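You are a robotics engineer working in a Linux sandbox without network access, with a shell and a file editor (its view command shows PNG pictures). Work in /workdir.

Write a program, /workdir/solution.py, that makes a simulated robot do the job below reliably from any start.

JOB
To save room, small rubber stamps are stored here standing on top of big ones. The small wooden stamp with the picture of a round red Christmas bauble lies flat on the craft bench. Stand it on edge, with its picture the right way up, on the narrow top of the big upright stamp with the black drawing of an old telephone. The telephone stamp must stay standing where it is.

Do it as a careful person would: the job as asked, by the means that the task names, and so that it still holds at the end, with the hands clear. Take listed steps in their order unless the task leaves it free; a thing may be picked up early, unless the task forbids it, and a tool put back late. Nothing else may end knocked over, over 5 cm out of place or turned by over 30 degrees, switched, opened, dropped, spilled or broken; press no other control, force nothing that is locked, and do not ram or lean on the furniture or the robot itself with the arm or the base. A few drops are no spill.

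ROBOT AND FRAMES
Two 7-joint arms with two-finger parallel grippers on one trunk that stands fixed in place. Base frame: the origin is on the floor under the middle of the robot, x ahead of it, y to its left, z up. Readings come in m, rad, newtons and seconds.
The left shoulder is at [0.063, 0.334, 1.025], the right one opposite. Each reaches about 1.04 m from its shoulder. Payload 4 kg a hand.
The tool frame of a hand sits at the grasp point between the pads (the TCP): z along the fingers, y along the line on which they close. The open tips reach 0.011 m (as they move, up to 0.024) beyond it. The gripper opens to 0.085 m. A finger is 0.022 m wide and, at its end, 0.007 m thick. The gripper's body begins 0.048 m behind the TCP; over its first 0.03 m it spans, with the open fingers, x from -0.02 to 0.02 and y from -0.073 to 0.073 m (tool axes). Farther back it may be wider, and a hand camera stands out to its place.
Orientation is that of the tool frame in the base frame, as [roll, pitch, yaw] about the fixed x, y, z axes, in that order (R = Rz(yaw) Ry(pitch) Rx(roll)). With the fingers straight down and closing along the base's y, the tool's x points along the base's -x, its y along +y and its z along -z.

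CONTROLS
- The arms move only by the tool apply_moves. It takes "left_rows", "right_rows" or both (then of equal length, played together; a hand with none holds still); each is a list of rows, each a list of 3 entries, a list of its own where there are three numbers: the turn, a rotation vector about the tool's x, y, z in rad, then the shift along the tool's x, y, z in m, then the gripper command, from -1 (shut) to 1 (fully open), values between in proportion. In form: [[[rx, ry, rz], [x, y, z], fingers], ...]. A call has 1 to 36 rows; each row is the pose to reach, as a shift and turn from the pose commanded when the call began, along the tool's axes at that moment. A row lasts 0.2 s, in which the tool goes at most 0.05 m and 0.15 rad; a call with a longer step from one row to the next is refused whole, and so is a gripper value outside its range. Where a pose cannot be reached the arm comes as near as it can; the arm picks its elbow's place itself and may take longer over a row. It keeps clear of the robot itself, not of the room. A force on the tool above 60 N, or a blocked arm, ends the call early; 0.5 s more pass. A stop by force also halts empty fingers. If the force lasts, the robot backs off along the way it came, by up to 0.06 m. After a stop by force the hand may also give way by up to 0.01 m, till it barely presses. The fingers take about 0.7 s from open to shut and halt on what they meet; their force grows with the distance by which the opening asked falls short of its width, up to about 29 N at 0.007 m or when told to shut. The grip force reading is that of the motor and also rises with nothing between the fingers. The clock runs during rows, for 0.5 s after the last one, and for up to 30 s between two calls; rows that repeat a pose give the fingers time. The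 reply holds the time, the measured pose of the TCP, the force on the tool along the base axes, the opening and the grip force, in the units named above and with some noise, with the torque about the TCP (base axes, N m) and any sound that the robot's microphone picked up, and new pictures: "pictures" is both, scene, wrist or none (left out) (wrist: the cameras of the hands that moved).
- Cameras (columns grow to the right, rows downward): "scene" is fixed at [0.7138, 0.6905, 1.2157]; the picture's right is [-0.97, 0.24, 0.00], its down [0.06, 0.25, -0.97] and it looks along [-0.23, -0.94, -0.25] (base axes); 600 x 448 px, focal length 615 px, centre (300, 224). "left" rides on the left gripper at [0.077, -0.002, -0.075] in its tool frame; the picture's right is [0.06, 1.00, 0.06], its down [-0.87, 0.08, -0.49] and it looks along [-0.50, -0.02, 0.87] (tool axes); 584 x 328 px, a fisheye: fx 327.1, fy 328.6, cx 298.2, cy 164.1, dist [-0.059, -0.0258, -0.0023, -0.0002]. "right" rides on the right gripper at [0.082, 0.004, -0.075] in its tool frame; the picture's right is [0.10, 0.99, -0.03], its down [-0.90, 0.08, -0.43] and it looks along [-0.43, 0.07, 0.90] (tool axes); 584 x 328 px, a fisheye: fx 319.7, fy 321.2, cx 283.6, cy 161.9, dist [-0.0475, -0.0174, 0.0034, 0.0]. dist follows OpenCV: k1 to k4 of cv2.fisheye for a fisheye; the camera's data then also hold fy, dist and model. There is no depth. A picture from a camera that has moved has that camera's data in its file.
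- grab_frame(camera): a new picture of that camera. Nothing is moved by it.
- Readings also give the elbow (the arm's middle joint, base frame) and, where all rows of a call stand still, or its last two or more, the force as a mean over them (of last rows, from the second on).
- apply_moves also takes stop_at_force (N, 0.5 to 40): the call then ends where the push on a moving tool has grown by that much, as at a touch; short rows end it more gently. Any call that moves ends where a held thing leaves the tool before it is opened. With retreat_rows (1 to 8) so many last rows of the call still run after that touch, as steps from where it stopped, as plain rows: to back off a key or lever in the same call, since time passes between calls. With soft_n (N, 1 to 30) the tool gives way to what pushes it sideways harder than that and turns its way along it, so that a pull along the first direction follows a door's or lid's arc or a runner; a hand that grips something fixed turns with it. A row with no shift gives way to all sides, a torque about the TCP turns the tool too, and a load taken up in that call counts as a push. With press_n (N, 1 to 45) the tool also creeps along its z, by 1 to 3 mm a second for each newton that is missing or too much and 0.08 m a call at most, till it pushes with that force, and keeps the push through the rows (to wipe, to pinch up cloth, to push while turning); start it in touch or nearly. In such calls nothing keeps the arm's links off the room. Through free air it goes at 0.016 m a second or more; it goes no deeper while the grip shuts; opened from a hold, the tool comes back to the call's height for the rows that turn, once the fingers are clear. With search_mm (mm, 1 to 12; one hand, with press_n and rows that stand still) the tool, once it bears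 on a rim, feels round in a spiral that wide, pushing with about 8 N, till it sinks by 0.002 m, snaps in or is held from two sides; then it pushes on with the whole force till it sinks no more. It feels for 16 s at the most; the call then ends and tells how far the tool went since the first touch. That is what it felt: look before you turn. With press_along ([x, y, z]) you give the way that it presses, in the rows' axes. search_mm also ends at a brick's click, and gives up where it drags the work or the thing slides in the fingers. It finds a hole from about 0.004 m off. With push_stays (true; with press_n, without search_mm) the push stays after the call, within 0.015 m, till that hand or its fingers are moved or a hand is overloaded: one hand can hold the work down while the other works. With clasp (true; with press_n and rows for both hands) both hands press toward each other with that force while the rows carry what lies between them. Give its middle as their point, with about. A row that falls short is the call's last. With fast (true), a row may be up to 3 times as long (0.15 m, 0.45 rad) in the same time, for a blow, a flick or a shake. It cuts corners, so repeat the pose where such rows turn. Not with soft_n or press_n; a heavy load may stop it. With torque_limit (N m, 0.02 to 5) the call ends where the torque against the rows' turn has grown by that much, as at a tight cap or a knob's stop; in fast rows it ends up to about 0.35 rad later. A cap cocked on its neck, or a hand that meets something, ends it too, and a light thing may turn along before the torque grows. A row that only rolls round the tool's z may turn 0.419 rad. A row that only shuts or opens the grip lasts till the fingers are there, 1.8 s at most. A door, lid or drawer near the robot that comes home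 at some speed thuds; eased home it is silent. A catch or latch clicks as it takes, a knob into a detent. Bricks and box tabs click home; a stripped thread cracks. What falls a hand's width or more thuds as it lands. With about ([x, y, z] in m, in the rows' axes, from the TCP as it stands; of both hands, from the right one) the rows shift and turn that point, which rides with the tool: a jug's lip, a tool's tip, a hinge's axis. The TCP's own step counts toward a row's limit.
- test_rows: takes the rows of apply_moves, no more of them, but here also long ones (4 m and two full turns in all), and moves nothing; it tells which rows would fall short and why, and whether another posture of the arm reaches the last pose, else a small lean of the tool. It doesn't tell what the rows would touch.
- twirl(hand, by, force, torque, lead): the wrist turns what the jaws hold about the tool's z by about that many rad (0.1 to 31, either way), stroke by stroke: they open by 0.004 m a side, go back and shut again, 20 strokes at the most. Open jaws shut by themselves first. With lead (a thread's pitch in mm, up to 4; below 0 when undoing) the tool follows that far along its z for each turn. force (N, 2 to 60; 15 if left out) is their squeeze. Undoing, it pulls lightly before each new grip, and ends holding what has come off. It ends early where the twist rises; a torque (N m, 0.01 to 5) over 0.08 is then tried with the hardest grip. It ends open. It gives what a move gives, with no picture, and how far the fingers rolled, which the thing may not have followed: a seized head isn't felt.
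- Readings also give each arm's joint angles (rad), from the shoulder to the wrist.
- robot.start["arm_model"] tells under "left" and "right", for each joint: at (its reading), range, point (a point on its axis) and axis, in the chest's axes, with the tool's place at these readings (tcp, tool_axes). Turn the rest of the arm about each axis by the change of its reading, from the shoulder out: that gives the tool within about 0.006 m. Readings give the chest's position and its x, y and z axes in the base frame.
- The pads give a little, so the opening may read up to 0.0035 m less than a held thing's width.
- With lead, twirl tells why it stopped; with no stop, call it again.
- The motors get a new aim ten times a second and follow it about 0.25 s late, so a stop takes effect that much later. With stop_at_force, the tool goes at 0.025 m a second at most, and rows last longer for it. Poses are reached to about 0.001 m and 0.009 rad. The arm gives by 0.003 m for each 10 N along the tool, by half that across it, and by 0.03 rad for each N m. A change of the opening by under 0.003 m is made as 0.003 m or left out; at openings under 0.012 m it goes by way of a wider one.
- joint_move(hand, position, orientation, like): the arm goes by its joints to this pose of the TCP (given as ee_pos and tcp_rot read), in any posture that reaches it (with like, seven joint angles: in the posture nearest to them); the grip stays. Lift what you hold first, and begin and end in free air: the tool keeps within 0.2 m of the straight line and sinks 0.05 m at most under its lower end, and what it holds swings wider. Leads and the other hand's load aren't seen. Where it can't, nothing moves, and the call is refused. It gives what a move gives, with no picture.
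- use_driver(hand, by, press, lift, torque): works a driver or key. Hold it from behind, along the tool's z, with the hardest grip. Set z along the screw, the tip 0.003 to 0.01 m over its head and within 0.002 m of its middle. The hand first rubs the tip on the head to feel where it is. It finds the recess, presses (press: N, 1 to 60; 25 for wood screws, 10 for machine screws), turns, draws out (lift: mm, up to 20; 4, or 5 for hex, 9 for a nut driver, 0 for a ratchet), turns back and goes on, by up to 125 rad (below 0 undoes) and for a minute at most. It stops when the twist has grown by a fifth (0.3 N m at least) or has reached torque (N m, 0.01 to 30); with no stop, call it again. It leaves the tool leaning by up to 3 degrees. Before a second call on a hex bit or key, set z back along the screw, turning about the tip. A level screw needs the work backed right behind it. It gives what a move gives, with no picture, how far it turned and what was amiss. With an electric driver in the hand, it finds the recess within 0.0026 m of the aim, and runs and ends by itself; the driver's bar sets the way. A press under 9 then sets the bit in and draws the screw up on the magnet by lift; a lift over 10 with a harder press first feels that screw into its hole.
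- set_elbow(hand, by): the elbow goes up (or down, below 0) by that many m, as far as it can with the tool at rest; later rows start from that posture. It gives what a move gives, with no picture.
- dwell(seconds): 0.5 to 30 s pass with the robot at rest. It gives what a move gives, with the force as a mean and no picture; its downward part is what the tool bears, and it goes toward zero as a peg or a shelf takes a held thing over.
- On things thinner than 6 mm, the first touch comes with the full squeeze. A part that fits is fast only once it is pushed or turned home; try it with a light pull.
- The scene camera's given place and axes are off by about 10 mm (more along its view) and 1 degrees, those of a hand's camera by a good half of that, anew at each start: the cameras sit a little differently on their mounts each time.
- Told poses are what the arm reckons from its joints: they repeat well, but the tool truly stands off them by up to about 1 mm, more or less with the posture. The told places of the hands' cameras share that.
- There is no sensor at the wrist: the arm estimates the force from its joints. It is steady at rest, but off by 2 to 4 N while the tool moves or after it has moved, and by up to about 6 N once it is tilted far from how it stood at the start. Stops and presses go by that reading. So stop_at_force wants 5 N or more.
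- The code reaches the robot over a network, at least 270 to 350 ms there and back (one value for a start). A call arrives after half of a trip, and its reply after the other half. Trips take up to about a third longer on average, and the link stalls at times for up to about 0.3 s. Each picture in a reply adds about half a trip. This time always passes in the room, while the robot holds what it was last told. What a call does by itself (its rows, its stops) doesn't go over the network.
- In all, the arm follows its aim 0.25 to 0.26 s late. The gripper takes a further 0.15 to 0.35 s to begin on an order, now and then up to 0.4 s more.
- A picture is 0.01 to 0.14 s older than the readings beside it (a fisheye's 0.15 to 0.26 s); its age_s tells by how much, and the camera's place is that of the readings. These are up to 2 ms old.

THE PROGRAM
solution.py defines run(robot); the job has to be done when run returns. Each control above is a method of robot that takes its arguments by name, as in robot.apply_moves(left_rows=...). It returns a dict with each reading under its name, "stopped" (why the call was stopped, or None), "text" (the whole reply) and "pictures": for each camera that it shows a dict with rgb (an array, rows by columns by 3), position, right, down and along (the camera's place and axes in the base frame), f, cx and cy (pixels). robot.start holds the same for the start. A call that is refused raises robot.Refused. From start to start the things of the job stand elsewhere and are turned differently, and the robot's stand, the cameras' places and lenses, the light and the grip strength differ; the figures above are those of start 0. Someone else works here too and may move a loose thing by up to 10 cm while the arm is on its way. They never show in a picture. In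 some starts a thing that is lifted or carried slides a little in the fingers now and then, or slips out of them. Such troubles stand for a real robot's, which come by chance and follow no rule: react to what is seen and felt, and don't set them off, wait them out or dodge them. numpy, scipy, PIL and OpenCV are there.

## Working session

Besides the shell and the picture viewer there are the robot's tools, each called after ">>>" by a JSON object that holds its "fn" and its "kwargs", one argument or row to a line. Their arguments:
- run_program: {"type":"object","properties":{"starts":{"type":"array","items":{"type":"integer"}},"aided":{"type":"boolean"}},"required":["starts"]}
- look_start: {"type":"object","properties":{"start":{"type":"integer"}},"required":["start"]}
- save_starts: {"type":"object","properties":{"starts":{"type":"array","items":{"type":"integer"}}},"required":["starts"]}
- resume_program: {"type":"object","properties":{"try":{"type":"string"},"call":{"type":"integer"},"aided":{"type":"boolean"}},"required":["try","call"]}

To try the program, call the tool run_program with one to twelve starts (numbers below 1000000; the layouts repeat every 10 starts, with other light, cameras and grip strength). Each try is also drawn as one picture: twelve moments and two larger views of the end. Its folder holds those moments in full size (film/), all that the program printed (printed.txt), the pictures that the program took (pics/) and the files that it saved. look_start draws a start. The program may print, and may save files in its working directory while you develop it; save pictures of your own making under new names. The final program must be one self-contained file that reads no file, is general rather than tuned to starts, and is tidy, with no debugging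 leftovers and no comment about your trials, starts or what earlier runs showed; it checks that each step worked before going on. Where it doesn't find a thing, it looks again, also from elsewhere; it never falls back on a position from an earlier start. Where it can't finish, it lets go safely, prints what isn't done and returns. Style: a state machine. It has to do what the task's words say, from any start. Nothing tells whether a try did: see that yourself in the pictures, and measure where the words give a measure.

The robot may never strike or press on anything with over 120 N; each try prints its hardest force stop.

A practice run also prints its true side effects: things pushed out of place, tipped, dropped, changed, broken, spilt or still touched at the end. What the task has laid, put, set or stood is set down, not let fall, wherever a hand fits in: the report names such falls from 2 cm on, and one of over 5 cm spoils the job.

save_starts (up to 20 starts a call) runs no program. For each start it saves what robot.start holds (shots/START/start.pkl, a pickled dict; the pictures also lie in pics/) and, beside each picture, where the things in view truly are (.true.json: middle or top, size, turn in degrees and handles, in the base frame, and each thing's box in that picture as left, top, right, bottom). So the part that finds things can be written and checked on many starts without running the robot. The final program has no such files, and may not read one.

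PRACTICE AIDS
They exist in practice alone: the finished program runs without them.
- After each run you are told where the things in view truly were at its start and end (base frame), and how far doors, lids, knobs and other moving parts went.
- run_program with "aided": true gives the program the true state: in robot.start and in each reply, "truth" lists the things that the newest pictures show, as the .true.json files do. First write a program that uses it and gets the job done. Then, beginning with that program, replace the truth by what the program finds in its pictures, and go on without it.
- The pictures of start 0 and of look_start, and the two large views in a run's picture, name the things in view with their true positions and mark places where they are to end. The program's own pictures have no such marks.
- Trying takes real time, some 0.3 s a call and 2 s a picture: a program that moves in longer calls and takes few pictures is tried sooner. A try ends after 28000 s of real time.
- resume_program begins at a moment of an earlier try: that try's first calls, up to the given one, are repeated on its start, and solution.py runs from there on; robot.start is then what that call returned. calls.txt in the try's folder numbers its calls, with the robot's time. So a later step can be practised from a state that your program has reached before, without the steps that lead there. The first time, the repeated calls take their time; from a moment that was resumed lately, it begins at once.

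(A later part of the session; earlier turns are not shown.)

```bash
cd /workdir/dev; cat f_picture.py
```

```text
from e_block import *  #DEV


# ---------------------------------------------------------------------------------------------
# The bauble picture, printed on the front and repeated in rubber on the back
# ---------------------------------------------------------------------------------------------

TEXEL = 0.0005
GAMMA = 2.2
FACE_X, FACE_Z = np.meshgrid(np.arange(-52, 53) * TEXEL, np.arange(-56, 57) * TEXEL)
WOOD = np.float32((200, 178, 158))
RUBBER = np.float32((215, 115, 105))
GOOD_MATCH = 0.68


def bauble_shapes(x, z):
    """Signed distances in mm to the ball, its cap, its stars and all drawn lines."""
    x = np.abs(x)
    ball = np.hypot(x, z + 4.2) - 16.05
    cap = np.maximum(x - 3.2, np.abs(z - 13.45) - 2.05)
    ring = np.hypot(x, z - 18.6) - 2.6
    stars = np.minimum(np.hypot(x - 9.35, z + 6.15), np.hypot(x, z + 7.25)) - 1.75
    band = np.abs(z + 5.13 + 2.7 * np.cos(x / 8.75)) - 4.63
    lines = np.min([np.maximum(np.abs(ball) - 0.1, -cap), np.maximum(np.abs(band), ball),
                    np.abs(cap), np.abs(ring), np.abs(stars) + 0.1], axis=0)
    return ball, cap, stars, lines


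def draw_picture():
    """The small stamp's printed side."""
    ball, cap, stars, lines = bauble_shapes(*np.meshgrid((np.arange(840) - 419.5) / 16, (np.arange(904) - 451.5) / 16))
    face = np.full(ball.shape + (3,), WOOD)
    face[ball < 0] = (180, 70, 62)
    face[cap < 0] = (205, 165, 75)
    face[stars < 0] = (225, 215, 210)
    face[lines < 0.34] = (42, 38, 40)
    return cv2.resize(face ** GAMMA, FACE_X.shape[::-1], interpolation=cv2.INTER_AREA) ** (1 / GAMMA)


def face_points(stamp, rubber):
    scale = stamp.half[0] / BAUBLE.half[0]
    y = stamp.half[1] + DIE_DEPTH - RELIEF if rubber else -stamp.half[1]
    return np.dstack([FACE_X * scale, np.full_like(FACE_X, y), FACE_Z * scale])


def draw_die(eye, light):
    """The red plate with its raised lines, for an eye and a grazing light given in the stamp's frame."""
    def inside(distance):
        return np.clip(0.5 - distance / TEXEL, 0, 1).astype(np.float32)

    points = face_points(BAUBLE, True)
    sight = (eye - points) / (eye - points)[..., 1:2]
    foot, top, raised = ((points + height * sight)[..., ::2] for height in (-0.0015, 0.0, RELIEF))
    plate = inside((np.abs([foot, top]) - BAUBLE.boxes()[1][1][::2]).max(axis=-1).min(axis=0))[..., None]
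    lines = inside((bauble_shapes(*1000 * np.moveaxis(raised, -1, 0))[3] - 1.6) / 1000)
    slope_z, slope_x = np.gradient(smooth(lines, 0.8))
    shade = np.exp(-0.15 * lines - light[0] * slope_x - light[2] * slope_z)[..., None].astype(np.float32)
    return plate * shade * RUBBER + (1 - plate) * WOOD


FACES = {False: draw_picture(), True: draw_die(np.array([0, 1.0, 0]), np.zeros(3))}


def face_masks(rubber):
    """The parts of a face on which colour and on which fine lines are compared."""
    half, rims = (BAUBLE.boxes()[1][1], (-0.003, 0.0015)) if rubber else (BAUBLE.half, (0.003, 0.003))
    return [(np.abs(FACE_X) < half[0] - rim) & (np.abs(FACE_Z) < half[2] - rim) for rim in rims]


def standardised(values, mask):
    """Zero mean and unit length over the mask, along the last axis."""
    mean = (values * mask).sum(axis=-1, keepdims=True) / np.maximum(mask.sum(axis=-1, keepdims=True), 1)
    return unit((values - mean) * mask)


def plate_share(rgb, mask):
    """How much of each texel is red plate, however bright or dark the wood beside it is."""
    wood, plate = np.percentile(redness(rgb)[mask], (8, 60))
    light = (rgb + 8) ** KK[3]
    excess = light[..., 0] - float(np.exp(KK[3] * (0.85 * wood + 0.15 * plate))) * light[..., 1]
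    full = cv2.dilate(smooth(excess * mask, 1.5), np.ones((13, 13)))
    return np.tanh(KK[0] * (excess / np.maximum(full, max(0.4 * np.median(full[mask]), 1)) - KK[4]))


def face_features(rgb, rubber, masks, blur):
    """Colour and fine lines of a face, both free of the light's strength and of soft shadows."""
    def spread_out(values, mask, sigma):
        return smooth(values * mask, sigma) / np.maximum(smooth(mask.astype(np.float32), sigma), 1e-3)

    red = plate_share(rgb, masks[0]) if rubber else redness(rgb)
    grey = np.log(rgb @ np.float32([0.55, 0.4, 0.05]) + 10)
    lines = spread_out(grey, masks[1], blur) - spread_out(grey, masks[1], 2 * blur)
    contrast = spread_out(lines ** 2, masks[1], 6 + 2 * blur)
    layers = spread_out(red, masks[0], blur + 0.7), lines / np.sqrt(contrast + contrast.mean() + 1e-9)
    return np.array([standardised(layer.ravel(), mask.ravel()) for layer, mask in zip(layers, masks)])
KK = [6.0, 1.5, 0.3, 1.0, 0.35]; MATCH = []  #DEV


def facing(stamp, eyes):
    """For eyes in the stamp's frame: whether they see the rubber side, and the sine of their angle over it."""
    rubber = eyes[..., 1] > 0
    return rubber, (np.abs(eyes[..., 1]) - stamp.half[1] - DIE_DEPTH * rubber) / norm(eyes)


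def plainness(stamp, eye, telephone):
    """How well an eye sees a large face of the small stamp, from 0 (edge on, or hidden) to 1 (square on)."""
    rubber, steepness = facing(stamp, stamp.pose.inward(eye))
    hidden = telephone.hides(eye, stamp.pose.outward(face_points(stamp, rubber)[8::16, 4::16]), 0.002)
    return steepness * (1 - hidden.mean()) ** 2


def expected_face(view, stamp, others, blur):
    """How the face turned to the view should look in it: (rubber, masks, features, weights), or None."""
    eye = stamp.pose.inward(view.pose.p)
    rubber, steepness = facing(stamp, eye)
    points = stamp.pose.outward(face_points(stamp, rubber))
    seen = in_sight(view, points, others)
    masks = [mask & seen for mask in face_masks(rubber)]
    if steepness < 0.08 or masks[1].sum() < 0.35 * face_masks(rubber)[1].sum():
        return None
    pixels = view.project(points[56:58, 52:54])
    stretch = np.array([pixels[0, 1] - pixels[0, 0], pixels[1, 0] - pixels[0, 0]])
    if rubber:
        faces = [(draw_die(eye, grazing * stamp.pose.R[2]), 0.8) for grazing in (0.15, 0.8)]
    else:
        faces = [(FACES[False], exposure) for exposure in (1.0, 1.55)]
    looks = []
    for softness, (face, exposure) in product((0.75, 1.15), faces):
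        kernel = np.exp(-0.5 * (norm(np.dstack(np.meshgrid(*[np.arange(-12, 13)] * 2)) @ stretch) / softness) ** 2)
        face = cv2.filter2D(face ** GAMMA, -1, kernel / kernel.sum()) ** (1 / GAMMA)
        looks.append(face_features(np.minimum(exposure * face, 255), rubber, masks, blur))
    actual = face_features(view.sample(points)[0], rubber, masks, blur)
    weight = 0.4 * np.sqrt(min(abs(np.linalg.det(stretch)), 1.0) * masks[0].sum())
    # The die's raised lines are too faint to steer a fit much; the rim of its plate does that.
    weights = weight * np.array((KK[1], KK[2] / blur ** 2) if rubber else (1, 1))
    return rubber, masks, max(looks, key=lambda look: np.sum(look * actual)), weights


def fit_picture(views, vary, spread, others=()):
    """The stamp vary(x), with x of the order of spread, whose picture best matches the views."""
    spread = np.array(spread)
    x = np.zeros(len(spread))
    for blur in (4.0, 2.0, 1.0):
        expected = [(view, expected_face(view, vary(x * spread), others, blur)) for view in views]
        expected = [(view, *entry) for view, entry in expected if entry]
        if not expected:
            return replace(vary(x * spread), score=0.0)
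        weights = np.array([entry[-1] for entry in expected])

        def differences(step):
            stamp = vary(step * spread)
            return weights[..., None] * [face_features(view.sample(stamp.pose.outward(face_points(stamp, rubber)))[0],
                                                       rubber, masks, blur) - features
                                         for view, rubber, masks, features, _ in expected]

        probes = np.eye(len(x)) * 0.1
        slopes = np.array([(differences(x + probe) - differences(x - probe)).ravel() / 0.2 for probe in probes])
        for _ in range(7):
            x = x - np.linalg.solve(slopes @ slopes.T + np.eye(len(x)), slopes @ differences(x).ravel() + x)
    matches = 1 - 0.5 * np.sum(differences(x) ** 2, axis=2) / weights ** 2
    MATCH[:] = matches[0]  #DEV
    # On the rubber side colour has to match better; its faint lines need only stand out from chance.
    matches += [(-0.12, 0.5 - 3.6 / weight[0]) if rubber else (0, 0) for _, rubber, _, _, weight in expected]
    return replace(vary(x * spread), score=np.average(matches, axis=0, weights=weights ** 2).min())


def likeliest(view, stamp, p, R, count, others=()):
    """Of many poses (p, R), for either large face those whose coarse look best matches the view, as (score, pose)."""
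    sides, steepness = facing(stamp, np.einsum("ni,nij->nj", view.pose.p - p, R))
    colours, found = smooth(view.rgb, 1.0), []
    for rubber in np.unique(sides[steepness > 0.1]):
        chosen = np.flatnonzero((sides == rubber) & (steepness > 0.1))
        mask = face_masks(rubber)[0][::4, ::4].ravel()
        face = smooth(FACES[rubber], 2.5)[::4, ::4].reshape(-1, 3)
        points = p[chosen, None] + face_points(stamp, rubber)[::4, ::4].reshape(-1, 3) @ R[chosen].transpose(0, 2, 1)
        rgb, seen = view.sample(points, colours)[0], in_sight(view, points, others)
        red, dark = (np.sum(standardised(layer(rgb), mask & seen) * standardised(layer(face), mask & seen), axis=1)
                     for layer in (redness, lambda c: np.log(c[..., 0] + 10)))
        scores = (red - 0.24 if rubber else (red + dark) / 2) * (seen.mean(axis=1) > 0.4)
        distinct = []
        for k in np.argsort(-scores)[:60]:
            pose = Pose(p[chosen[k]], R[chosen[k]])
            if len(distinct) < count and all(pose.angle_to(other) > 0.35 for _, other in distinct):
                distinct.append((scores[k], pose))
        found += distinct
    return found


RESTS = turn(np.pi / 2 * np.array([(-1, 0, 0), (0, 0, 0), (0, 1, 0), (0, -1, 0), (0, 2, 0), (1, 0, 0)]))


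def resting_turns(count):
    """Picture up, upright, on either side, upside down and picture down, each at count yaws."""
    return (turn(np.outer(np.arange(count) * 2 * np.pi / count, UP))[None] @ RESTS[:, None]).reshape(-1, 3, 3)


def fit_resting(views, stamp, telephone):
    """Refines the place and yaw of the small stamp as it rests."""
    return fit_picture(views, lambda x: stamp.at(on_level(stamp.pose, x)), [0.004, 0.004, 0.003, 0.15], [telephone])


def fit_loose(views, stamp, telephone, size_too=False):
    """Refines the whole pose of the small stamp, which may lean on something."""
    def vary(x):
        return replace(stamp, half=stamp.half * (1 + x[6] if size_too else 1), pose=stamp.pose.nudged(x))

    found = fit_picture(views, vary, [0.004] * 3 + [0.15] * 3 + [0.02] * size_too, [telephone])
    axis = found.pose.R[:, np.abs(found.pose.R[2]).argmax()]
    lean = np.cross(axis * np.sign(axis[2]), UP)
    if norm(lean) > 0.1:
        return found
    return fit_resting(views, found.at(Pose(found.pose.p, turn(lean) @ found.pose.R)), telephone)


def red_patches(view, telephone):
    """The middles of red patches in the picture; beside the telephone stamp, also with that stamp left out."""
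    red = smooth(redness(view.rgb), 1.0)
    red = ((red > np.median(red[view.usable > 0]) + 0.22) & (view.usable > 0)).astype(np.uint8)
    red = cv2.morphologyEx(red, cv2.MORPH_CLOSE, np.ones((3, 3)))
    found = []
    for mask in (red, red & ~view.outline(telephone.pose.outward(1.03 * telephone.corners()))):
        _, _, stats, middles = cv2.connectedComponentsWithStats(mask)
        found += [m for m in middles[1:][stats[1:, cv2.CC_STAT_AREA] > 60] if all(norm(m - n) > 2 for n in found)]
    return found


def find_bauble(view, stamp, telephone, z):
    """The small stamp on any of its faces, on the bench at height z or on the telephone stamp; or None."""
    R, guesses = resting_turns(36), []
    heights = np.array([stamp.rest_height(one) for one in R])
    anchors = np.array([(0, -stamp.half[1], -0.004), (0, stamp.half[1] + DIE_DEPTH - RELIEF, 0)])
    for middle, level in product(red_patches(view, telephone), (z, telephone.top[2])):
        offsets = np.einsum("nij,nj->ni", R, anchors[(R[:, :, 1] @ view.rays(middle) < 0).astype(int)])
        p = view.at_height(middle, (level + heights + offsets[:, 2])[:, None]) - offsets
        if level == z or telephone.distance(p).min() < 0.03:
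            guesses += likeliest(view, stamp, p, R, 4, [telephone])
    best = replace(stamp, score=0.0)
    for score, pose in sorted(guesses, key=lambda entry: -entry[0])[:14]:
        if score > 0.4 and best.score < 0.83:
            found = fit_resting([view], stamp.at(pose), telephone)
            LOG.append((round(score, 2), round(float(found.score), 2), found.pose))  #DEV
            if 0.3 < found.score < 0.83:
                loose = fit_loose([view], found, telephone)
                found = loose if loose.score > found.score + 0.05 else found
                LOG.append((-1, round(float(loose.score), 2), loose.pose))  #DEV
            best = max(best, found, key=lambda one: one.score)
    return best if best.score > GOOD_MATCH else None
LOG = []  #DEV


def fit_held(view, stamp, held):
    """The stamp between the fingers, where it may have slid and turned from the pose held; None if unclear."""
    def vary_from(pose):
        return lambda x: stamp.at(view.tool @ Pose(pose.p + x[:3], turn(x[3:]) @ pose.R))

    spread = [0.002, 0.001, 0.002, 0.01, 0.05, 0.01]
    best = fit_picture([view], vary_from(held), spread)
    if best.score < 0.85:
        slides = np.array(list(product(*[np.arange(-0.018, 0.019, 0.003)] * 2, np.arange(-0.8, 0.81, 0.1))))
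        p = view.tool.outward(held.p + np.insert(slides[:, :2], 1, 0, axis=1))
        R = view.tool.R @ turn(np.outer(slides[:, 2], (0, 1, 0))) @ held.R
        for _, pose in likeliest(view, stamp, p, R, 3):
            best = max(best, fit_picture([view], vary_from(view.tool.inverse() @ pose), spread), key=lambda s: s.score)
    if best.score > GOOD_MATCH:
        return best
    if facing(stamp, (view.tool @ held).inward(view.pose.p))[1] > 0.35:
        return None
    best = fit_edges([view], vary_from(held), [0.003, 0.0005, 0.003, 0.005, 0.08, 0.005])
    return best if best.score > 0.25 else None
```

```bash
cd /workdir/dev; cat g_plan.py h_hand.py
```

```text
from f_picture import *  #DEV


# ---------------------------------------------------------------------------------------------
# Planning
# ---------------------------------------------------------------------------------------------

CLUTTER_HEIGHT = 0.028
FULL_OPENING = 0.085
PLAY = 0.022                # how much wider than the stamp the fingers open
LIFT = 0.04
SAFE_GAPS = (0.025, 0.015, 0.008, 0.018)
CAMERA = np.array([0.08, 0.0, -0.077])
SIGHT = np.array([-0.43, 0.0, 0.9])


def hand_spheres(opening):
    """Fingers, linkage, wrist and camera as rows of x, y, z and radius in the tool frame."""
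    y, tip = opening / 2, tip_reach(max(opening - PLAY, 0))
    fingers = [(x, y + 0.004, tip - 0.005, 0.006) for x in (-0.006, 0.006)]
    fingers += [(0, y + 0.005, tip - 0.022, 0.012), (0, y + 0.012, -0.033, 0.018), (0, 0.052, -0.065, 0.023)]
    body = [(0, 0, -0.07, 0.024), (-0.05, 0, -0.11, 0.025), (0.045, 0, -0.17, 0.045), (*CAMERA, 0.026)]
    body += [(0, 0, z, 0.047) for z in (-0.115, -0.18, -0.245, -0.31)]
    return np.vstack([fingers, np.multiply(fingers, (1, -1, 1, 1)), body])


OPEN_HAND = hand_spheres(FULL_OPENING)


def spaced(poses, step=0.03, angle=0.11):
    """The path with poses put in between, so that no step is longer or turns farther than given."""
    path = poses[:1]
    for a, b in zip(poses, poses[1:]):
        count = int(np.ceil(max(norm(b.p - a.p) / step, a.angle_to(b) / angle) - 1e-6))
        path += [a.toward(b, (k + 1) / count) for k in range(count)]
    return path


def backed_off(arm, tool):
    return arm.within_reach(tool.shifted(0.02 * UP - 0.06 * tool.R[:, 2]), 0.002)


def lifted(arm, tool, by=LIFT):
    return arm.within_reach(tool.shifted(by * UP), 0.002)


@dataclass
class Surroundings:
    """What the hand keeps clear of; small is the small stamp, or the place where it would be most in the way."""
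    bench: Bench = None
    telephone: Stamp = None
    small: Stamp = None

    def gaps(self, p, R, spheres):
        """For tool poses (p, R): the hand's distance to the telephone stamp, the bench, clutter and the small stamp."""
        middles, radii = p[:, None] + spheres[:, :3] @ R.transpose(0, 2, 1), spheres[:, 3]
        gaps = np.ones((4,) + middles.shape[:2])
        if self.telephone:
            gaps[0] = self.telephone.distance(middles) - radii
        if self.bench:
            height = middles[..., 2] - self.bench.z
            gaps[1] = np.where(radii > 0.015, height - radii, height - radii + 0.012)
            gaps[2] = np.hypot(self.bench.clutter_distance(middles), np.maximum(height - CLUTTER_HEIGHT, 0)) - radii
        if self.small:
            gaps[3] = self.small.distance(middles) - radii
        return gaps.min(axis=2)

    def gaps_along(self, path, spheres):
        return self.gaps(np.array([pose.p for pose in path]), np.array([pose.R for pose in path]), spheres)

    def is_clear(self, path, spheres):
        """Whether the path keeps its distance from everything, or at least as much of it as its ends do."""
        gaps = self.gaps_along(path, spheres)
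        return np.all(gaps.min(axis=1) > np.minimum(SAFE_GAPS, gaps[:, [0, -1]].min(axis=1) - 0.003))

    def routes(self, arm, a, b, spheres=OPEN_HAND):
        """Clear paths from a to b, rolling the hand the short way and, if that is long too, the other way."""
        axis = np.cross(a.R[:, 2], b.R[:, 2])
        swing = unit(axis) * np.arctan2(norm(axis), a.R[:, 2] @ b.R[:, 2])
        short = rotvec((turn(swing) @ a.R).T @ b.R)[2]
        for roll in [short] + [short - 2 * np.pi * np.sign(short)] * int(abs(short) > 1.8):
            t = np.linspace(0, 1, 3 + int(max(norm(b.p - a.p) / 0.025, np.hypot(roll, norm(swing)) / 0.1)))
            R = turn(np.outer(t, swing)) @ a.R @ turn(np.outer(t * roll, UP))
            for rise, ramp in ((0, 0.7), (0, 0.3), (0, 0), (0.04, 0.2), (0.07, 0), (0.12, 0), (0.17, 0)):
                p, top = a.p + np.outer(t, b.p - a.p), max(a.p[2], b.p[2]) + rise
                p[:, 2] = top
                if ramp:
                    p[:, 2] = np.minimum(np.interp(t, (0, ramp), (a.p[2], top)),
                                         np.interp(1 - t, (0, ramp), (b.p[2], top)))
                path = spaced([a] + [arm.within_reach(Pose(*pose), 0.004) for pose in zip(p, R)] + [b])
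                if self.is_clear(path, spheres):
                    yield path
                    break

    def carries(self, arm, step, tool):
        """Paths that bring the held stamp from the tool's pose to just over its target, never beyond the bench."""
        place = step.ending(arm)[0]
        telephone, bench = self.gaps_along([place], hand_spheres(step.width + PLAY))[:2, 0]
        if telephone < 0.002 or bench < 0.007 or arm.slack(place.p, place.R) < 0 or place.R[2, 2] > -0.12:
            return
        over = lifted(arm, place, 0.025 if step.final else LIFT)
        spheres = np.vstack([hand_spheres(step.width), (*step.held.p, 0.038)])
        for path in replace(self, small=None).routes(arm, tool, over, spheres):
            depths = self.bench.depth(np.array([pose.p for pose in path]))
            if depths.min() > min(0.03, depths[0] - 0.01, depths[-1] - 0.01):
                yield path


@dataclass
class Transfer:
    """One pick and place: which arm holds the stamp how, and where it sets it down."""
    side: str
    grasp: int
    held: Pose
    width: float
    target: Pose
    final: bool
    path: list = None

    def ending(self, arm):
        """The tool's poses as it sets the stamp down and after it has let go."""
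        place = self.target @ self.held.inverse()
        return [place, backed_off(arm, place)]


class Planner:
    """Finds the cheapest chain of grasps and set-downs that ends on the telephone stamp."""

    def __init__(self, arms, working_arm, surroundings, stamp):
        self.arms, self.stamp = arms, stamp
        self.arm_costs = np.array([0.0 if arm is working_arm else 0.25 for arm in arms.values()])
        self.surroundings = replace(surroundings, small=None)
        self.holds, self.widths, self.grasp_costs = zip(*self._grasps())
        self.p, self.R, self.rest_costs, self.final = map(np.array, zip(*self._rests()))
        self.costs = self._hold_costs(self.p, self.R, self.final, self.holds, self.widths)
        onward = np.where(self.final, 0.0, np.inf)
        for _ in range(3):
            self.values = self.rest_costs + onward
            onward = np.where(self.final, 0.0, (self.costs + self._transfer_costs()[..., None]).min(axis=(0, 1)))
        self.values = self.rest_costs + onward

    def _grasps(self):
        """The stamp's pose in the tool frame, the width held, and a cost for grasps that show it poorly."""
        stamp = self.stamp
        for axis, sign, angle in product(range(3), (1, -1), np.radians(np.arange(0, 360, 10))):
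            y = sign * np.eye(3)[axis]
            z = turn(angle * y) @ np.eye(3)[axis - 1]
            x = np.cross(y, z)
            width = 2 * stamp.half[axis] + DIE_DEPTH * (axis == 1)
            tip = 0.01 * z + (0, DIE_DEPTH / 2 * (axis == 1), 0)
            if abs(z[1]) > 0.3:
                far_face = stamp.half[1] + DIE_DEPTH * (z[1] > 0)
                tip[1] -= np.sign(z[1]) * max(abs(tip[1]) + 0.011 * abs(x[1]) + 0.003 - far_face, 0)
            tool = Pose(tip - tip_reach(width) * z, np.column_stack([x, y, z]))
            rubber, steepness = facing(stamp, tool.outward(CAMERA))
            yield tool.inverse(), width, np.interp(steepness, (0.1, 0.2, 0.4), (0.7, 0.15, 0.0)) + 0.2 * rubber

    def _rests(self):
        """Where the stamp may be set down: place, turn, cost, and whether that finishes the job."""
        bench, telephone = self.surroundings.bench, self.surroundings.telephone
        for along, askew, reverse in product((0, -0.01, 0.01), np.radians([0, -6, 6, -15, 15]), (0, 1)):
            on_top = Pose(np.array([along, 0, telephone.half[2] + self.stamp.half[2]]),
                          turn((askew + np.pi * reverse) * UP))
            pose = telephone.pose @ on_top
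            yield pose.p, pose.R, 50 * abs(along) + 15 * abs(askew) + 0.1 * reverse, True
        spots = Grid(0.03, x=(0.45, 0.9), y=(-0.42, 0.43)).points(bench.z).reshape(-1, 3)
        spots = spots[(bench.room(spots) > 0.05) & (telephone.distance(spots) > 0.085)]
        costs = (0.5 * (norm(spots - self.stamp.pose.p) + norm(spots - telephone.pose.p))
                 + 6 * np.maximum(0.1 - bench.depth(spots), 0) + 5 * np.maximum(0.14 - telephone.distance(spots), 0))
        chosen = []
        for i in np.argsort(spots[:, 0]):
            if len(chosen) < 40 and all(norm(spots[i] - spots[j]) > 0.04 for j in chosen):
                chosen.append(i)
        for R, face_cost in zip(resting_turns(24), np.repeat((0.0, 0.2, 0.4, 0.4, 0.4, 0.8), 24)):
            height = self.stamp.rest_height(R)
            for i in chosen:
                yield spots[i] + height * UP, R, costs[i] + face_cost, False

    def _hold_costs(self, p, R, on_top, holds, widths):
        """Cost of holding the stamp as it rests, by arm, hold and rest; inf where that can't be done."""
        costs = np.full((len(self.arms), len(holds), len(p)), np.inf)
        for g, (held, width) in enumerate(zip(holds, widths)):
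            tool = held.inverse()
            upward = R[:, 2] @ tool.R
            fit = np.flatnonzero((np.abs(upward[:, 1]) < 0.15) & (upward[:, 2] < -0.3))
            tool_p, tool_R = p[fit] + R[fit] @ tool.p, R[fit] @ tool.R
            spheres = hand_spheres(width + PLAY)
            telephone, bench, clutter, _ = np.minimum(
                self.surroundings.gaps(tool_p, tool_R, spheres),
                self.surroundings.gaps(tool_p + 0.015 * UP - 0.045 * tool_R[:, :, 2], tool_R, spheres))
            telephone = telephone + 0.035 * (on_top[fit] & (telephone > 0.004))
            cost = (np.interp(telephone, (0.006, 0.02, 0.04), (3, 0.6, 0), left=np.inf)
                    + np.interp(bench, (0.008, 0.015), (0.3, 0), left=np.inf)
                    + np.interp(clutter, (-0.015, 0.0, 0.008), (4, 0.7, 0), left=np.inf)
                    + np.interp(-upward[fit, 2], (0.3, 0.5, 0.7), (0.4, 0.1, 0)))
            for a, arm in enumerate(self.arms.values()):
                slack = arm.slack(tool_p + 0.03 * UP, tool_R)
                wrist = tool_p - arm.hand * tool_R[:, :, 2]
                outward = np.sum(unit(wrist - arm.shoulder) * tool_R[:, :, 2], axis=1)
                costs[a, g, fit] = (cost + np.interp(slack, (0.004, 0.015, 0.04), (0.8, 0.25, 0), left=np.inf)
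                                    + np.interp(outward, (-0.6, -0.3), (0.5, 0), left=np.inf)
                                    + np.interp(np.abs(wrist[:, 1]), (0.48, 0.56), (0, 0.3), right=np.inf))
        return costs

    def _transfer_costs(self):
        """By arm and grasp: the cost of all that follows once the stamp is taken that way."""
        fixed = 1 + np.add.outer(self.arm_costs, self.grasp_costs)
        return fixed + (self.costs + self.values).min(axis=2)

    def _targets(self, costs, count):
        """The cheapest rests that differ in the stamp's turn."""
        found = []
        for s in np.argsort(costs)[:400]:
            if np.isfinite(costs[s]) and not any(np.allclose(self.R[s], self.R[other]) for other in found):
                found.append(s)
                if len(found) == count:
                    break
        return found

    def transfers(self, pose, on_top, banned):
        """First steps for the stamp resting at pose, best first, each with its path."""
        take = self._hold_costs(pose.p[None], pose.R[None], np.array([on_top]), self.holds, self.widths)[..., 0]
        totals, sides, options = take + self._transfer_costs() + self.arm_costs[:, None], list(self.arms), []
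        for a, g in zip(*np.nonzero(np.isfinite(totals))):
            if (sides[a], g) not in banned:
                onward = self.costs[a, g] + self.values
                options += [(totals[a, g] + onward[s] - onward.min(), sides[a], g, s) for s in self._targets(onward, 8)]
        for cost, side, g, s in sorted(options)[:150]:
            arm = self.arms[side]
            step = Transfer(side, g, self.holds[g], self.widths[g], Pose(self.p[s], self.R[s]), self.final[s])
            grasp = pose @ step.held.inverse()
            start = backed_off(arm, grasp)
            for carry in self.surroundings.carries(arm, step, lifted(arm, grasp)):
                step.path = spaced([start, grasp] + carry + step.ending(arm))
                if arm.strain(arm.postures(start), step.path).min() < 0.3:
                    step.cost = cost  #DEV
                    yield step
                    break

    def set_downs(self, step):
        """Other places for a stamp that is already held, best first."""
        costs = self._hold_costs(self.p, self.R, self.final, [step.held], [step.width])
        costs = costs[list(self.arms).index(step.side), 0] + np.minimum(self.values, 50)
        return [replace(step, target=Pose(self.p[s], self.R[s]), final=self.final[s]) for s in self._targets(costs, 30)]
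from g_plan import *  #DEV


# ---------------------------------------------------------------------------------------------
# One arm of the robot
# ---------------------------------------------------------------------------------------------

REC = []  #DEV
class Hindered(Exception):
    """A move could not be made, or ended before its goal."""


def tool_turn(heading, tilt):
    """Fingers tilted from straight down toward the heading, camera on the upper side."""
    return turn(heading * UP) @ turn([0, -tilt, 0]) @ np.diag([1.0, -1.0, -1.0])


class Arm(Kinematics):
    """Moves one arm, and keeps its camera's correction."""

    def __init__(self, robot, side):
        super().__init__(robot.start, side)
        self.robot, self.side, self.reply = robot, side, robot.start
        self.mount = np.zeros(6)
        self.grip = 1.0
        self.parked = False

    @property
    def pose(self):
        return Pose(np.array(self.reply[self.side + "_ee_pos"]),
                    Rotation.from_euler("xyz", self.reply[self.side + "_tcp_rot"]).as_matrix())

    @property
    def joints(self):
        return np.array(self.reply[self.side + "_joint angles"])

    @property
    def opening(self):
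        return self.reply[self.side + "_gripper_width"]

    def is_at(self, pose, within=0.006):
        return norm(self.pose.p - pose.p) < within and self.pose.angle_to(pose) < 8 * within

    def _rows(self, path):
        """The path as rows, with turns that run on smoothly past half a circle."""
        rows, last = [], np.zeros(3)
        for step in (self.pose.inverse() @ pose for pose in path):
            short = rotvec(step.R)
            long = short - 2 * np.pi * unit(short)
            last = short if norm(short - last) <= norm(long - last) else long
            rows.append([last.tolist(), step.p.tolist(), self.grip])
        return {self.side + "_rows": rows}

    def _play(self, path, **options):
        self.reply = self.robot.apply_moves(**self._rows(path), **options)
        r = self.reply; log("   ", r["t"], self.side[0], len(path), "err", np.round((self.pose.p - path[-1].p) * 1000, 1), round(float(self.pose.angle_to(path[-1])), 3), "F", r[self.side + "_force"], "w", self.opening, r["stopped"] or "", [l for l in r["text"].split("\n") if not l.startswith(("t:", "left_", "right_", "chest"))] or "")  #DEV

    def follow(self, path, **options):
        """Goes along a path, in as many calls as it takes."""
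        while path:
            path = spaced([self.pose] + path, 0.045, 0.12)[1:] or [self.pose]
            part = list(takewhile(lambda pose: self.pose.angle_to(pose) < 2.2, path[:36]))
            self._play(part, **options)
            if self.reply["stopped"] or not self.is_at(part[-1]):
                raise Hindered(self.reply["stopped"] or "the arm fell short")
            path = path[len(part):]

    def can_follow(self, path):
        picks = np.unique(np.linspace(0, len(path) - 1, 36).round().astype(int))
        reply = self.robot.test_rows(**self._rows([path[i] for i in picks]))
        log("    test", reply["text"][:200])  #DEV
        return not any("fall short" in key for key in reply)

    def touch_down(self, by):
        """Lowers the hand slowly by up to that much; tells whether it met something."""
        goal = self.pose.shifted(-by * UP)
        self._play(spaced([self.pose, goal], max(0.0005, by / 35))[1:], stop_at_force=6)
        return bool(self.reply["stopped"]) or self.pose.p[2] > goal.p[2] + 0.003

    def set_opening(self, opening):
        self.grip = float(np.clip(2 * opening / FULL_OPENING - 1, -1, 1))
        self._play([self.pose] * 3)

    def look(self):
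        self._play([self.pose], pictures="wrist")
        pictures = self.reply["pictures"]
        if self.side not in pictures:
            pictures = self.robot.grab_frame(camera=self.side)["pictures"]
        REC.append(dict(side=self.side, reply=self.reply, pic=pictures[self.side], mount=self.mount, state=STATE[0]))  #DEV
        TRUTH.update({t["name"]: t for t in self.reply.get("truth", [])})  #DEV
        return View(pictures[self.side], self.mount, self.pose, self.opening)

    def viewpoint(self, point, aside, tilt, distance, lowest):
        """A pose that shows the point; aside turns the view from the shoulder's line toward the other arm."""
        line = point - self.shoulder
        R = tool_turn(np.arctan2(line[1], line[0]) - self.outside * np.radians(aside), np.radians(tilt))
        sight = R @ SIGHT
        nearest = point - R @ CAMERA
        return self.within_reach(Pose(nearest - sight * max(distance, (nearest[2] - lowest) / sight[2]), R))

    def travel(self, surroundings, goal, onward=()):
        """Brings the empty hand to the goal, in a posture from which it can follow the onward path; tells if it did."""
        self.parked = False
        for route in surroundings.routes(self, self.pose, goal):
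            if self.strain([self.joints], route + list(onward))[0] < 0.25 and self.can_follow(route):
                self.follow(route)
                return True
        safe = surroundings.bench.z + 0.26 if surroundings.bench else max(self.pose.p[2], goal.p[2])
        here, there = (self.within_reach(pose.shifted(max(safe - pose.p[2], 0) * UP), 0.03)
                       for pose in (self.pose, goal))
        if not np.isfinite(self.strain([self.joints], spaced([self.pose, here]))[0]):
            here = self.within_reach(Pose(here.p, turn(np.cross(UP, here.R[:, 2])) @ here.R), 0.03)
        up, down = (next(surroundings.routes(self, *ends), None) for ends in ((self.pose, here), (there, goal)))
        if up is None or down is None:
            log("    NO WAY")  #DEV
            return False
        postures = self.postures(there)
        costs = self.strain(postures, down + list(onward)) + 0.02 * norm(postures - self.joints)
        if not np.isfinite(costs.min()):
            log("    NO POSTURE")  #DEV
            return False
        if self.pose.p[2] < safe - 0.01:
            self.follow(up)
        for best in np.argsort(costs)[:min(3, np.isfinite(costs).sum())]:
            try:
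                self.reply = self.robot.joint_move(
                    hand=self.side, position=there.p.tolist(), like=postures[best].tolist(),
                    orientation=Rotation.from_matrix(there.R).as_euler("xyz").tolist())
            except self.robot.Refused as e:  #DEV
                log("REFUSED", e); continue  #DEV
            except self.robot.Refused:
                continue
            log("    joint_move", self.reply["t"], postures[best].round(2), self.joints.round(2), costs[best], self.reply["stopped"])  #DEV
            if not self.is_at(there):
                raise Hindered(self.reply["stopped"] or "the arm fell short")
            self.follow(down)
            return True
        return False

    def park(self, surroundings):
        if not self.parked:
            place = self.shoulder + (0.48, 0.14 * self.outside, 0.18)
            self.parked = self.travel(surroundings, Pose(place, tool_turn(0.2 * self.outside, 0.5)))
STATE = [None]; TRUTH = {}  #DEV
def terr(st, name="bauble stamp"):  #DEV
    t = TRUTH.get(name); P = st.pose; c = P.outward(np.array([0, .0025, 0]))  #DEV
    s = f"[{len(REC) - 1}] {name[:3]} {c.round(4)} yaw {np.degrees(np.arctan2(P.R[1, 0], P.R[0, 0])):.1f} tilt {np.degrees(np.arccos(np.clip(P.R[2, 2], -1, 1))):.1f} w {st.half[0] * 2000:.1f} score {st.score:.2f}"  #DEV
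    REC[-1].setdefault("fits", []).append((name, P.p, P.R, st.half))  #DEV
    return s + (f" | ERR {np.round((c - t['centre']) * 1000, 1)} true {t['yaw']} {t['tilt']}" if t else "")  #DEV
```

```bash
cd /workdir/dev; cat i_job.py x_flip.py
```

```text
from h_hand import *  #DEV


# ---------------------------------------------------------------------------------------------
# The job, as a state machine: each state is a method that returns the next state
# ---------------------------------------------------------------------------------------------

# Views of the bench from afar: ahead of and inward from the shoulder (m), turn aside and tilt (degrees).
OVERVIEWS = (((0.66, 0.08, -20, 40), (0.68, 0.27, 0, 25), (0.70, 0.41, 30, 55)),
             ((0.62, 0.55, 25, 50), (0.80, 0.40, -20, 55), (0.55, 0.30, 0, 25), (0.72, -0.10, -10, 45)))
# Views of one thing from nearby: turn aside and tilt (degrees).
CLOSE_UPS = ((35, 60), (0, 35), (-35, 60))
SIDE_VIEWS = ((-65, 60), (65, 60))
HOVER = 0.006
MOST_SETBACKS = 30
MOST_PLANS = 40


class Job:
    def __init__(self, robot):
        self.robot = robot
        self.arms = {side: Arm(robot, side) for side in ("right", "left")}
        self.arm = self.arms["right"]
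        self.surroundings = Surroundings()
        self.stamp = BAUBLE
        self.old_views, self.new_views = [], []
        self.step = None
        self.trail = []                 # the tool's way since it took the stamp; empty while nothing is held
        self.tried = set()              # grasps that were tried on the stamp as it rests now
        self.telephone_doubted = False
        self.setbacks = self.plans = self.lifts = 0
        self.trouble = None

    def run(self):
        state = self.survey
        while state:
            STATE[0] = state.__name__; log("STATE", state.__name__, self.arm.side, "cpu %.1f" % time.process_time())  #DEV
            try:
                state = state()
            except (Hindered, self.robot.Refused) as reason:
                state = self.setback(str(reason), self.recover)

    def setback(self, reason, state, weight=1):
        """Counts a step that didn't work, and goes on with the given state unless there were too many."""
        print("Setback:", reason)
        log("SETBACK", reason, self.arm.pose.p)  #DEV
        self.trouble = reason
        self.setbacks += weight
        return state if self.setbacks <= MOST_SETBACKS else self.give_up

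    # ----- looking -----

    @property
    def other_arm(self):
        return next(arm for arm in self.arms.values() if arm is not self.arm)

    @property
    def telephone(self):
        return self.surroundings.telephone

    @property
    def level(self):
        """The bench's height or, until that is measured, the middle of the range searched for it."""
        return self.surroundings.bench.z if self.surroundings.bench else self.arm.shoulder[2] - 0.16

    def views_from(self, poses):
        """Pictures from those of the poses that the arm can get to."""
        for pose in poses:
            if self.arm.travel(self.surroundings, pose):
                yield self.arm.look()

    def overviews(self, group):
        arm, z = self.arm, self.level
        points = [np.append(arm.shoulder[:2] + (ahead, -inward * arm.outside), z) for ahead, inward, _, _ in group]
        return self.views_from(arm.viewpoint(point, *view[2:], 0.38, z + 0.22) for point, view in zip(points, group))

    def near_viewpoint(self, point, aside, tilt):
        for lowest in (0.14, 0.16, 0.18, 0.2, 0.22):
            pose = self.arm.viewpoint(point, aside, tilt, 0.2, self.level + lowest)
            if self.surroundings.gaps_along([pose], OPEN_HAND).min() > 0.03:
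                break
        return pose

    def close_ups(self, point, angles=CLOSE_UPS):
        return self.views_from(self.near_viewpoint(point, aside, tilt) for aside, tilt in angles)

    def two_views_of(self, stamp):
        """Two pictures, well apart, that show one of the stamp's large faces."""
        options = []
        for aside, tilt in product((-60, -30, 0, 30, 60), (30, 50, 62)):
            pose = self.near_viewpoint(stamp.pose.p, aside, tilt)
            eye = pose.outward(CAMERA)
            worth = min(plainness(stamp, eye, self.telephone), 0.6) - 0.002 * abs(aside) - 0.006 * abs(tilt - 50)
            options.append((pose, eye, worth + 2 * unit(stamp.pose.p - eye) @ pose.R @ SIGHT))
        a, b = max(combinations(options, 2),
                   key=lambda pair: pair[0][2] + pair[1][2] + 4 * min(norm(pair[0][1] - pair[1][1]), 0.08))
        return list(self.views_from(sorted((a[0], b[0]), key=self.arm.pose.angle_to)))

    def search_views(self):
        """The newest pictures, then more from ever farther round the small stamp's last known place."""
        yield from reversed(self.new_views)
        if self.stamp.pose:
            yield self.arm.look()
            yield from self.close_ups(np.append(self.stamp.pose.p[:2], self.level))
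        for group in OVERVIEWS:
            yield from self.overviews(group)
        yield from self.close_ups(self.telephone.pose.p + (0.04, 0, 0), SIDE_VIEWS)

    def rests_as_known(self):
        """Whether the small stamp is seen where it should rest; None if the camera can't tell from here."""
        view = self.arm.look()
        seen = fit_resting([view], self.stamp, self.telephone)
        log("  resting", round(float(plainness(self.stamp, view.pose.p, self.telephone)), 2), terr(seen))  #DEV
        if seen.score < GOOD_MATCH:
            return None if plainness(self.stamp, view.pose.p, self.telephone) < 0.35 else False
        before, self.stamp, self.surroundings.small = self.stamp.pose, seen, seen
        return bool(norm(seen.pose.p - before.p) < 0.007 and seen.pose.angle_to(before) < 0.12)

    def see_in_hand(self):
        """Measures how the stamp sits between the fingers; returns the picture."""
        view = self.arm.look()
        if not self.holds_stamp():
            raise Hindered("the small stamp is no longer held")
        seen = fit_held(view, self.stamp, self.step.held)
        if seen is None:
            raise Hindered("the small stamp can't be made out between the fingers")
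        d = view.tool.inverse() @ seen.pose; log("  held", np.round((d.p - self.step.held.p) * 1000, 1), np.degrees(rotvec(d.R @ self.step.held.R.T)).round(1), terr(seen))  #DEV
        self.stamp, self.step.held = seen, view.tool.inverse() @ seen.pose
        return view

    def confirm_telephone(self, view):
        """Whether the telephone stamp is seen under the held stamp; the target follows small corrections."""
        known = self.telephone
        seen = fit_telephone([view], known, [0.0015, 0.0015, 0.001, 0.008], [self.stamp])
        log("  tel now", np.round(known.pose.inward(seen.pose.p) * 1000, 1), terr(seen, "telephone stamp"))  #DEV
        if seen.score < 0.17 or norm(seen.pose.p - known.pose.p) > 0.004:
            return False
        self.step.target = seen.pose @ known.pose.inverse() @ self.step.target
        self.surroundings.telephone = seen
        return True

    def is_on_top(self):
        return bool(self.stamp.pose.p[2] > self.telephone.top[2])

    def is_in_place(self):
        """Whether the small stamp stands upright, and squarely enough, near the middle of the narrow top."""
        local = self.telephone.pose.inverse() @ self.stamp.pose
        off = np.abs(local.p - (self.telephone.half[2] + self.stamp.half[2]) * UP)
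        return local.R[2, 2] > 0.99 and abs(local.R[0, 0]) > 0.9 and np.all(off < (0.022, 0.0065, 0.008))

    def lose_track(self):
        """Until the small stamp is seen again, the hand keeps out of all the room over the telephone stamp."""
        half = np.array([self.telephone.half[0] + 0.01, 0.02, 0.03])
        self.surroundings.small = Stamp(half, (0, 0), Pose(self.telephone.top + half[2] * UP, self.telephone.pose.R))

    # ----- handling -----

    def holds_stamp(self):
        return abs(self.arm.opening + 0.0015 - self.step.width) < 0.005

    def gauge(self):
        """Takes the stamp's size as the middle one of three: as drawn, as seen and as felt across a long side."""
        if self.step.width > 0.04:
            seen = self.stamp.half[0] / BAUBLE.half[0]
            felt = seen * self.arm.opening / self.step.width
            self.stamp = replace(self.stamp, half=BAUBLE.half * np.median([1, seen, felt]))

    def destinations(self):
        if self.step.target:
            yield self.step
        yield from Planner(self.arms, self.arm, self.surroundings, self.stamp).set_downs(self.step)

    def withdraw(self):
        """Backs the open hand away, or raises it where the telephone stamp is behind it."""
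        here, spheres = self.arm.pose, hand_spheres(self.arm.opening)
        for goal in (backed_off(self.arm, here), lifted(self.arm, here, 0.06)):
            path = spaced([here, goal], 0.012)
            gaps = self.surroundings.gaps_along(path, spheres)[0]
            if gaps.min() > min(0.005, gaps[0] - 0.001):
                return self.arm.follow(path)

    def let_go(self):
        self.trail = []
        self.arm.set_opening(self.step.width + PLAY)
        self.withdraw()

    def return_stamp(self):
        """Takes the held stamp back along the way it came and sets it down by touch."""
        arm = self.arm
        reached = np.argmin([norm(pose.p - arm.pose.p) + 0.1 * pose.angle_to(arm.pose) for pose in self.trail])
        arm.follow(self.trail[reached::-1], stop_at_force=15)
        for _ in range(3):
            if arm.pose.p[2] > self.trail[0].p[2] - LIFT + 0.004:
                arm.touch_down(arm.pose.p[2] - self.trail[0].p[2] + LIFT + 0.003)
        self.stamp = self.stamp.at(arm.pose @ self.step.held)
        self.let_go()

    # ----- states -----

    def survey(self):
        """Finds the bench and the telephone stamp with the working arm's camera, and corrects that camera."""
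        self.other_arm.park(self.surroundings)
        views = []
        for group in OVERVIEWS:
            views += self.overviews(group)
            if len(views) < 2:
                continue
            calibrate(views, self.level)
            z = bench_height(views, self.level, 0.12)
            telephone = z and find_telephone(views, z)
            if not telephone:
                continue
            self.surroundings.telephone = telephone
            self.surroundings.bench = self.surroundings.bench or Bench(views, z, [telephone])
            views += self.close_ups(telephone.top)
            calibrate(views, z)
            z = bench_height(views, z, 0.02) or z
            telephone = fit_telephone(views, telephone, [0.004, 0.004, 0.003, 0.03, 0.02])
            telephone = fit_telephone(views, telephone, [0.001, 0.001, 0.001, 0.01, 0.01])
            log("  ", terr(telephone, "telephone stamp"), telephone_look(views, telephone), self.arm.mount * 1000)  #DEV
            if telephone.score > 0.25 and telephone_look(views, telephone) > 0.55:
                self.surroundings.telephone, self.surroundings.bench = telephone, Bench(views, z, [telephone])
                self.old_views, self.new_views = self.old_views[-8:], views
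                return self.locate
        self.arm = self.other_arm
        return self.setback("the upright telephone stamp was not found", self.survey, weight=10)

    def locate(self):
        """Finds the small stamp, measures it from two sides and maps the free room on the bench."""
        def find(view):
            return find_bauble(view, self.stamp, self.telephone, self.level)

        for glimpse in filter(None, map(find, self.search_views())):
            log("  glimpse", terr(glimpse))  #DEV
            views = self.two_views_of(glimpse)
            glimpse = next(filter(None, map(find, reversed(views))), glimpse)
            found = fit_loose(views, glimpse, self.telephone, size_too=self.stamp.pose is None)
            log("  located", terr(found))  #DEV
            if found.score < GOOD_MATCH:
                continue
            if self.stamp.pose and norm(found.pose.p - self.stamp.pose.p) > 0.01:
                self.tried.clear()
            for view in self.new_views + views:
                view.usable[view.outline(found.pose.outward(1.2 * found.corners()))] = 0
            self.old_views, self.new_views = self.old_views + self.new_views + views, []
            self.stamp = self.surroundings.small = found
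            self.surroundings.bench = Bench(self.old_views, self.level, [self.telephone, found])
            return self.finish if self.is_in_place() else self.plan
        self.arm = self.other_arm
        return self.setback("the small stamp was not found", self.survey, weight=8)

    def plan(self):
        """Chooses the next grasp and set-down; an arm that takes over first measures everything itself."""
        self.plans += 1
        if self.plans > MOST_PLANS:
            return self.setback("the small stamp was taken up too often", self.give_up)
        planner = Planner(self.arms, self.arm, self.surroundings, self.stamp)
        step = next(planner.transfers(self.stamp.pose, self.is_on_top(), self.tried), None)
        if step is None:
            self.tried.clear()
            return self.setback("no way was found to take the small stamp and stand it up", self.locate, weight=8)
        st = step; log("  plan", st.side, st.grasp, st.cost, st.final, st.target.p, (self.stamp.pose @ st.held.inverse()).R[:, 2], (st.target @ st.held.inverse()).R[:, 2])  #DEV
        if step.side != self.arm.side:
            self.arm = self.other_arm
            return self.survey
        self.step = step
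        self.tried.add((step.side, step.grasp))
        return self.approach

    def approach(self):
        """Brings the open hand in front of the stamp and makes sure that it still rests there."""
        arm, step = self.arm, self.step
        arm.set_opening(step.width + PLAY)
        if not (arm.travel(self.surroundings, step.path[0], step.path) and arm.can_follow(step.path)):
            return self.setback("the arm can't follow the planned way", self.plan)
        if self.rests_as_known() is False:
            return self.setback("the small stamp has moved", self.locate)
        return self.grasp

    def grasp(self):
        arm, step = self.arm, self.step
        arm.follow(spaced([arm.pose, self.stamp.pose @ step.held.inverse()], 0.005), stop_at_force=10)
        if self.rests_as_known() is False:
            raise Hindered("the small stamp has moved")
        arm.set_opening(0.0)
        if not self.holds_stamp():
            raise Hindered("the fingers did not close on the small stamp")
        self.gauge()
        self.trail, self.lifts = [lifted(arm, arm.pose)], 0
        return self.lift

    def lift(self):
        self.lifts += 1
        self.arm.follow(spaced([self.arm.pose, lifted(self.arm, self.arm.pose, LIFT / self.lifts)], 0.012))
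        self.see_in_hand()
        return self.carry

    def carry(self):
        """Carries the stamp to just over its target, or over another if it now sits too differently for that."""
        arm = self.arm
        for step in self.destinations():
            for path in self.surroundings.carries(arm, step, arm.pose):
                whole = spaced(path + step.ending(arm))
                if np.isfinite(arm.strain([arm.joints], whole)[0]) and arm.can_follow(whole):
                    self.step, self.trail = step, self.trail + path
                    arm.follow(spaced(path, 0.02))
                    return self.aim
        return self.setback("there is no way to set the small stamp down as it is held", self.put_back)

    def aim(self):
        """Lines the stamp up closely over its target, by sight."""
        arm, step = self.arm, self.step
        view = self.see_in_hand()
        if step.final:
            # A doubt is settled by one new survey, which then counts for more than this single picture.
            self.telephone_doubted = not (self.confirm_telephone(view) or self.telephone_doubted)
            if self.telephone_doubted:
                return self.setback("the telephone stamp is not seen where it was", self.put_back)
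        over = step.target.shifted(HOVER * UP)
        for within in (0.0015, 0.0015, 0.002, 0.0025, 0.003):
            arm.follow(spaced([arm.pose, over @ step.held.inverse()], 0.004, 0.04), stop_at_force=10)
            self.see_in_hand()
            within *= 1 if step.final else 2
            if norm(self.stamp.pose.p - over.p) < within and self.stamp.pose.angle_to(over) < 16 * within:
                return self.lower
        raise Hindered("the small stamp could not be lined up over its place")

    def lower(self):
        """Lowers the stamp until it bears, and makes sure that it bears on its place."""
        target, within = self.step.target, 0.004 if self.step.final else 0.008
        for deepest, highest in ((0.006, 0.003), (0.01, 0.006)):
            touched = self.arm.touch_down(self.stamp.pose.p[2] - target.p[2] + deepest)
            self.see_in_hand()
            off = self.stamp.pose.p - target.p
            log("  touched", touched, "off", off)  #DEV
            if norm(off[:2]) > within or self.stamp.pose.angle_to(target) > 20 * within:
                break
            if touched and off[2] < highest:
                return self.release
        raise Hindered("the small stamp did not come to bear on its place")

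    def release(self):
        self.stamp = self.stamp.at(Pose(self.stamp.pose.p, self.step.target.R))
        self.arm.set_opening(self.step.width + 0.006)
        self.let_go()
        self.tried.clear()
        return self.check

    def check(self):
        """Looks whether the stamp stayed as it was set down."""
        if self.rests_as_known():
            return self.finish if self.is_in_place() else self.plan
        if self.step.final:
            self.lose_track()
        return self.locate

    def finish(self):
        """Takes the hand well clear and looks once more."""
        arm = self.arm
        arm.travel(self.surroundings, arm.within_reach(arm.pose.shifted(0.01 * UP - 0.08 * arm.pose.R[:, 2])))
        if self.rests_as_known() is False:
            self.lose_track()
            return self.setback("the small stamp did not stay on the telephone stamp", self.survey)
        print("Done: the bauble stamp stands upright on the telephone stamp.")

    def put_back(self):
        self.return_stamp()
        self.lose_track()
        return self.survey

    def recover(self):
        """Goes on after a move that went wrong: with the stamp if it is still held, else by looking for it."""
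        arm, was_held = self.arm, bool(self.trail)
        if was_held and arm.grip == -1:
            arm.set_opening(0.0)
            if arm.opening > self.stamp.half[1]:
                if self.step.target and not self.step.final:
                    self.surroundings.bench.mark_taken(self.step.target.p)
                    self.step.target = None
                return self.lift if self.lifts < 3 and self.holds_stamp() else self.put_back
        if was_held:
            self.stamp, self.trail = self.stamp.at(arm.pose @ self.step.held), []
            self.tried.clear()
            self.lose_track()
        with suppress(Hindered):
            if self.step and arm.pose.p[2] < self.level + 0.18:
                self.let_go()
        near_telephone = was_held and self.telephone.distance(self.stamp.pose.p) < 0.1
        return self.survey if near_telephone or not self.old_views else self.locate

    def give_up(self):
        """Lets go safely and tells what is left undone."""
        with suppress(Hindered, self.robot.Refused):
            if self.trail and self.arm.opening > self.stamp.half[1]:
                self.return_stamp()
            elif self.step and self.arm.pose.p[2] < self.level + 0.18:
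                self.let_go()
        print(f"Not done: the bauble stamp was not stood on the telephone stamp ({self.trouble}).")


def run(robot):
    try: Job(robot).run()  #DEV
    finally: pickle.dump((robot.start, REC), open("rec.pkl", "wb"))  #DEV
    return  #DEV
    Job(robot).run()


# practice harness: first sets the stamp down on another face, then does the job from there
WANT = {}
_Planner, _fit_held = Planner, fit_held
def wanted(R):
    face = np.array([np.allclose(RESTS[WANT["face"]][2], r[2], atol=0.15) for r in R])
    return face & ((R[:, 0, 1] < -0.5) | (WANT["face"] == 5))
class Planner(_Planner):
    def __init__(self, arms, arm, surroundings, stamp):
        super().__init__(arms, arm, surroundings, stamp)
        if WANT and wanted(stamp.pose.R[None])[0]:
            log("REACHED", WANT); WANT.clear()
        if WANT:
            goal = wanted(self.R) & ~self.final
            onward = np.where(goal, 0.0, np.inf)
            for _ in range(4):
                self.values = np.where(self.final, np.inf, self.rest_costs + onward)
                onward = np.where(goal, 0.0, (self.costs + self._transfer_costs()[..., None]).min(axis=(0, 1)))
            self.values = np.where(self.final, np.inf, self.rest_costs + onward)
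_Job = Job
class Job(_Job):
    def __init__(self, robot):
        super().__init__(robot)
        WANT["face"] = FACE_CHOICE[int(abs(robot.start["left_ee_pos"][0]) * 1e4) % len(FACE_CHOICE)]; log("WANT", WANT)
    def check(self):
        state = super().check()
        return self.locate if WANT and wanted(self.stamp.pose.R[None])[0] else state
    def finish(self):
        super().finish()
        STATE[0] = "extra"
        list(self.close_ups(self.stamp.pose.p)); list(self.overviews(OVERVIEWS[0]))
FACE_CHOICE = (5,)
```

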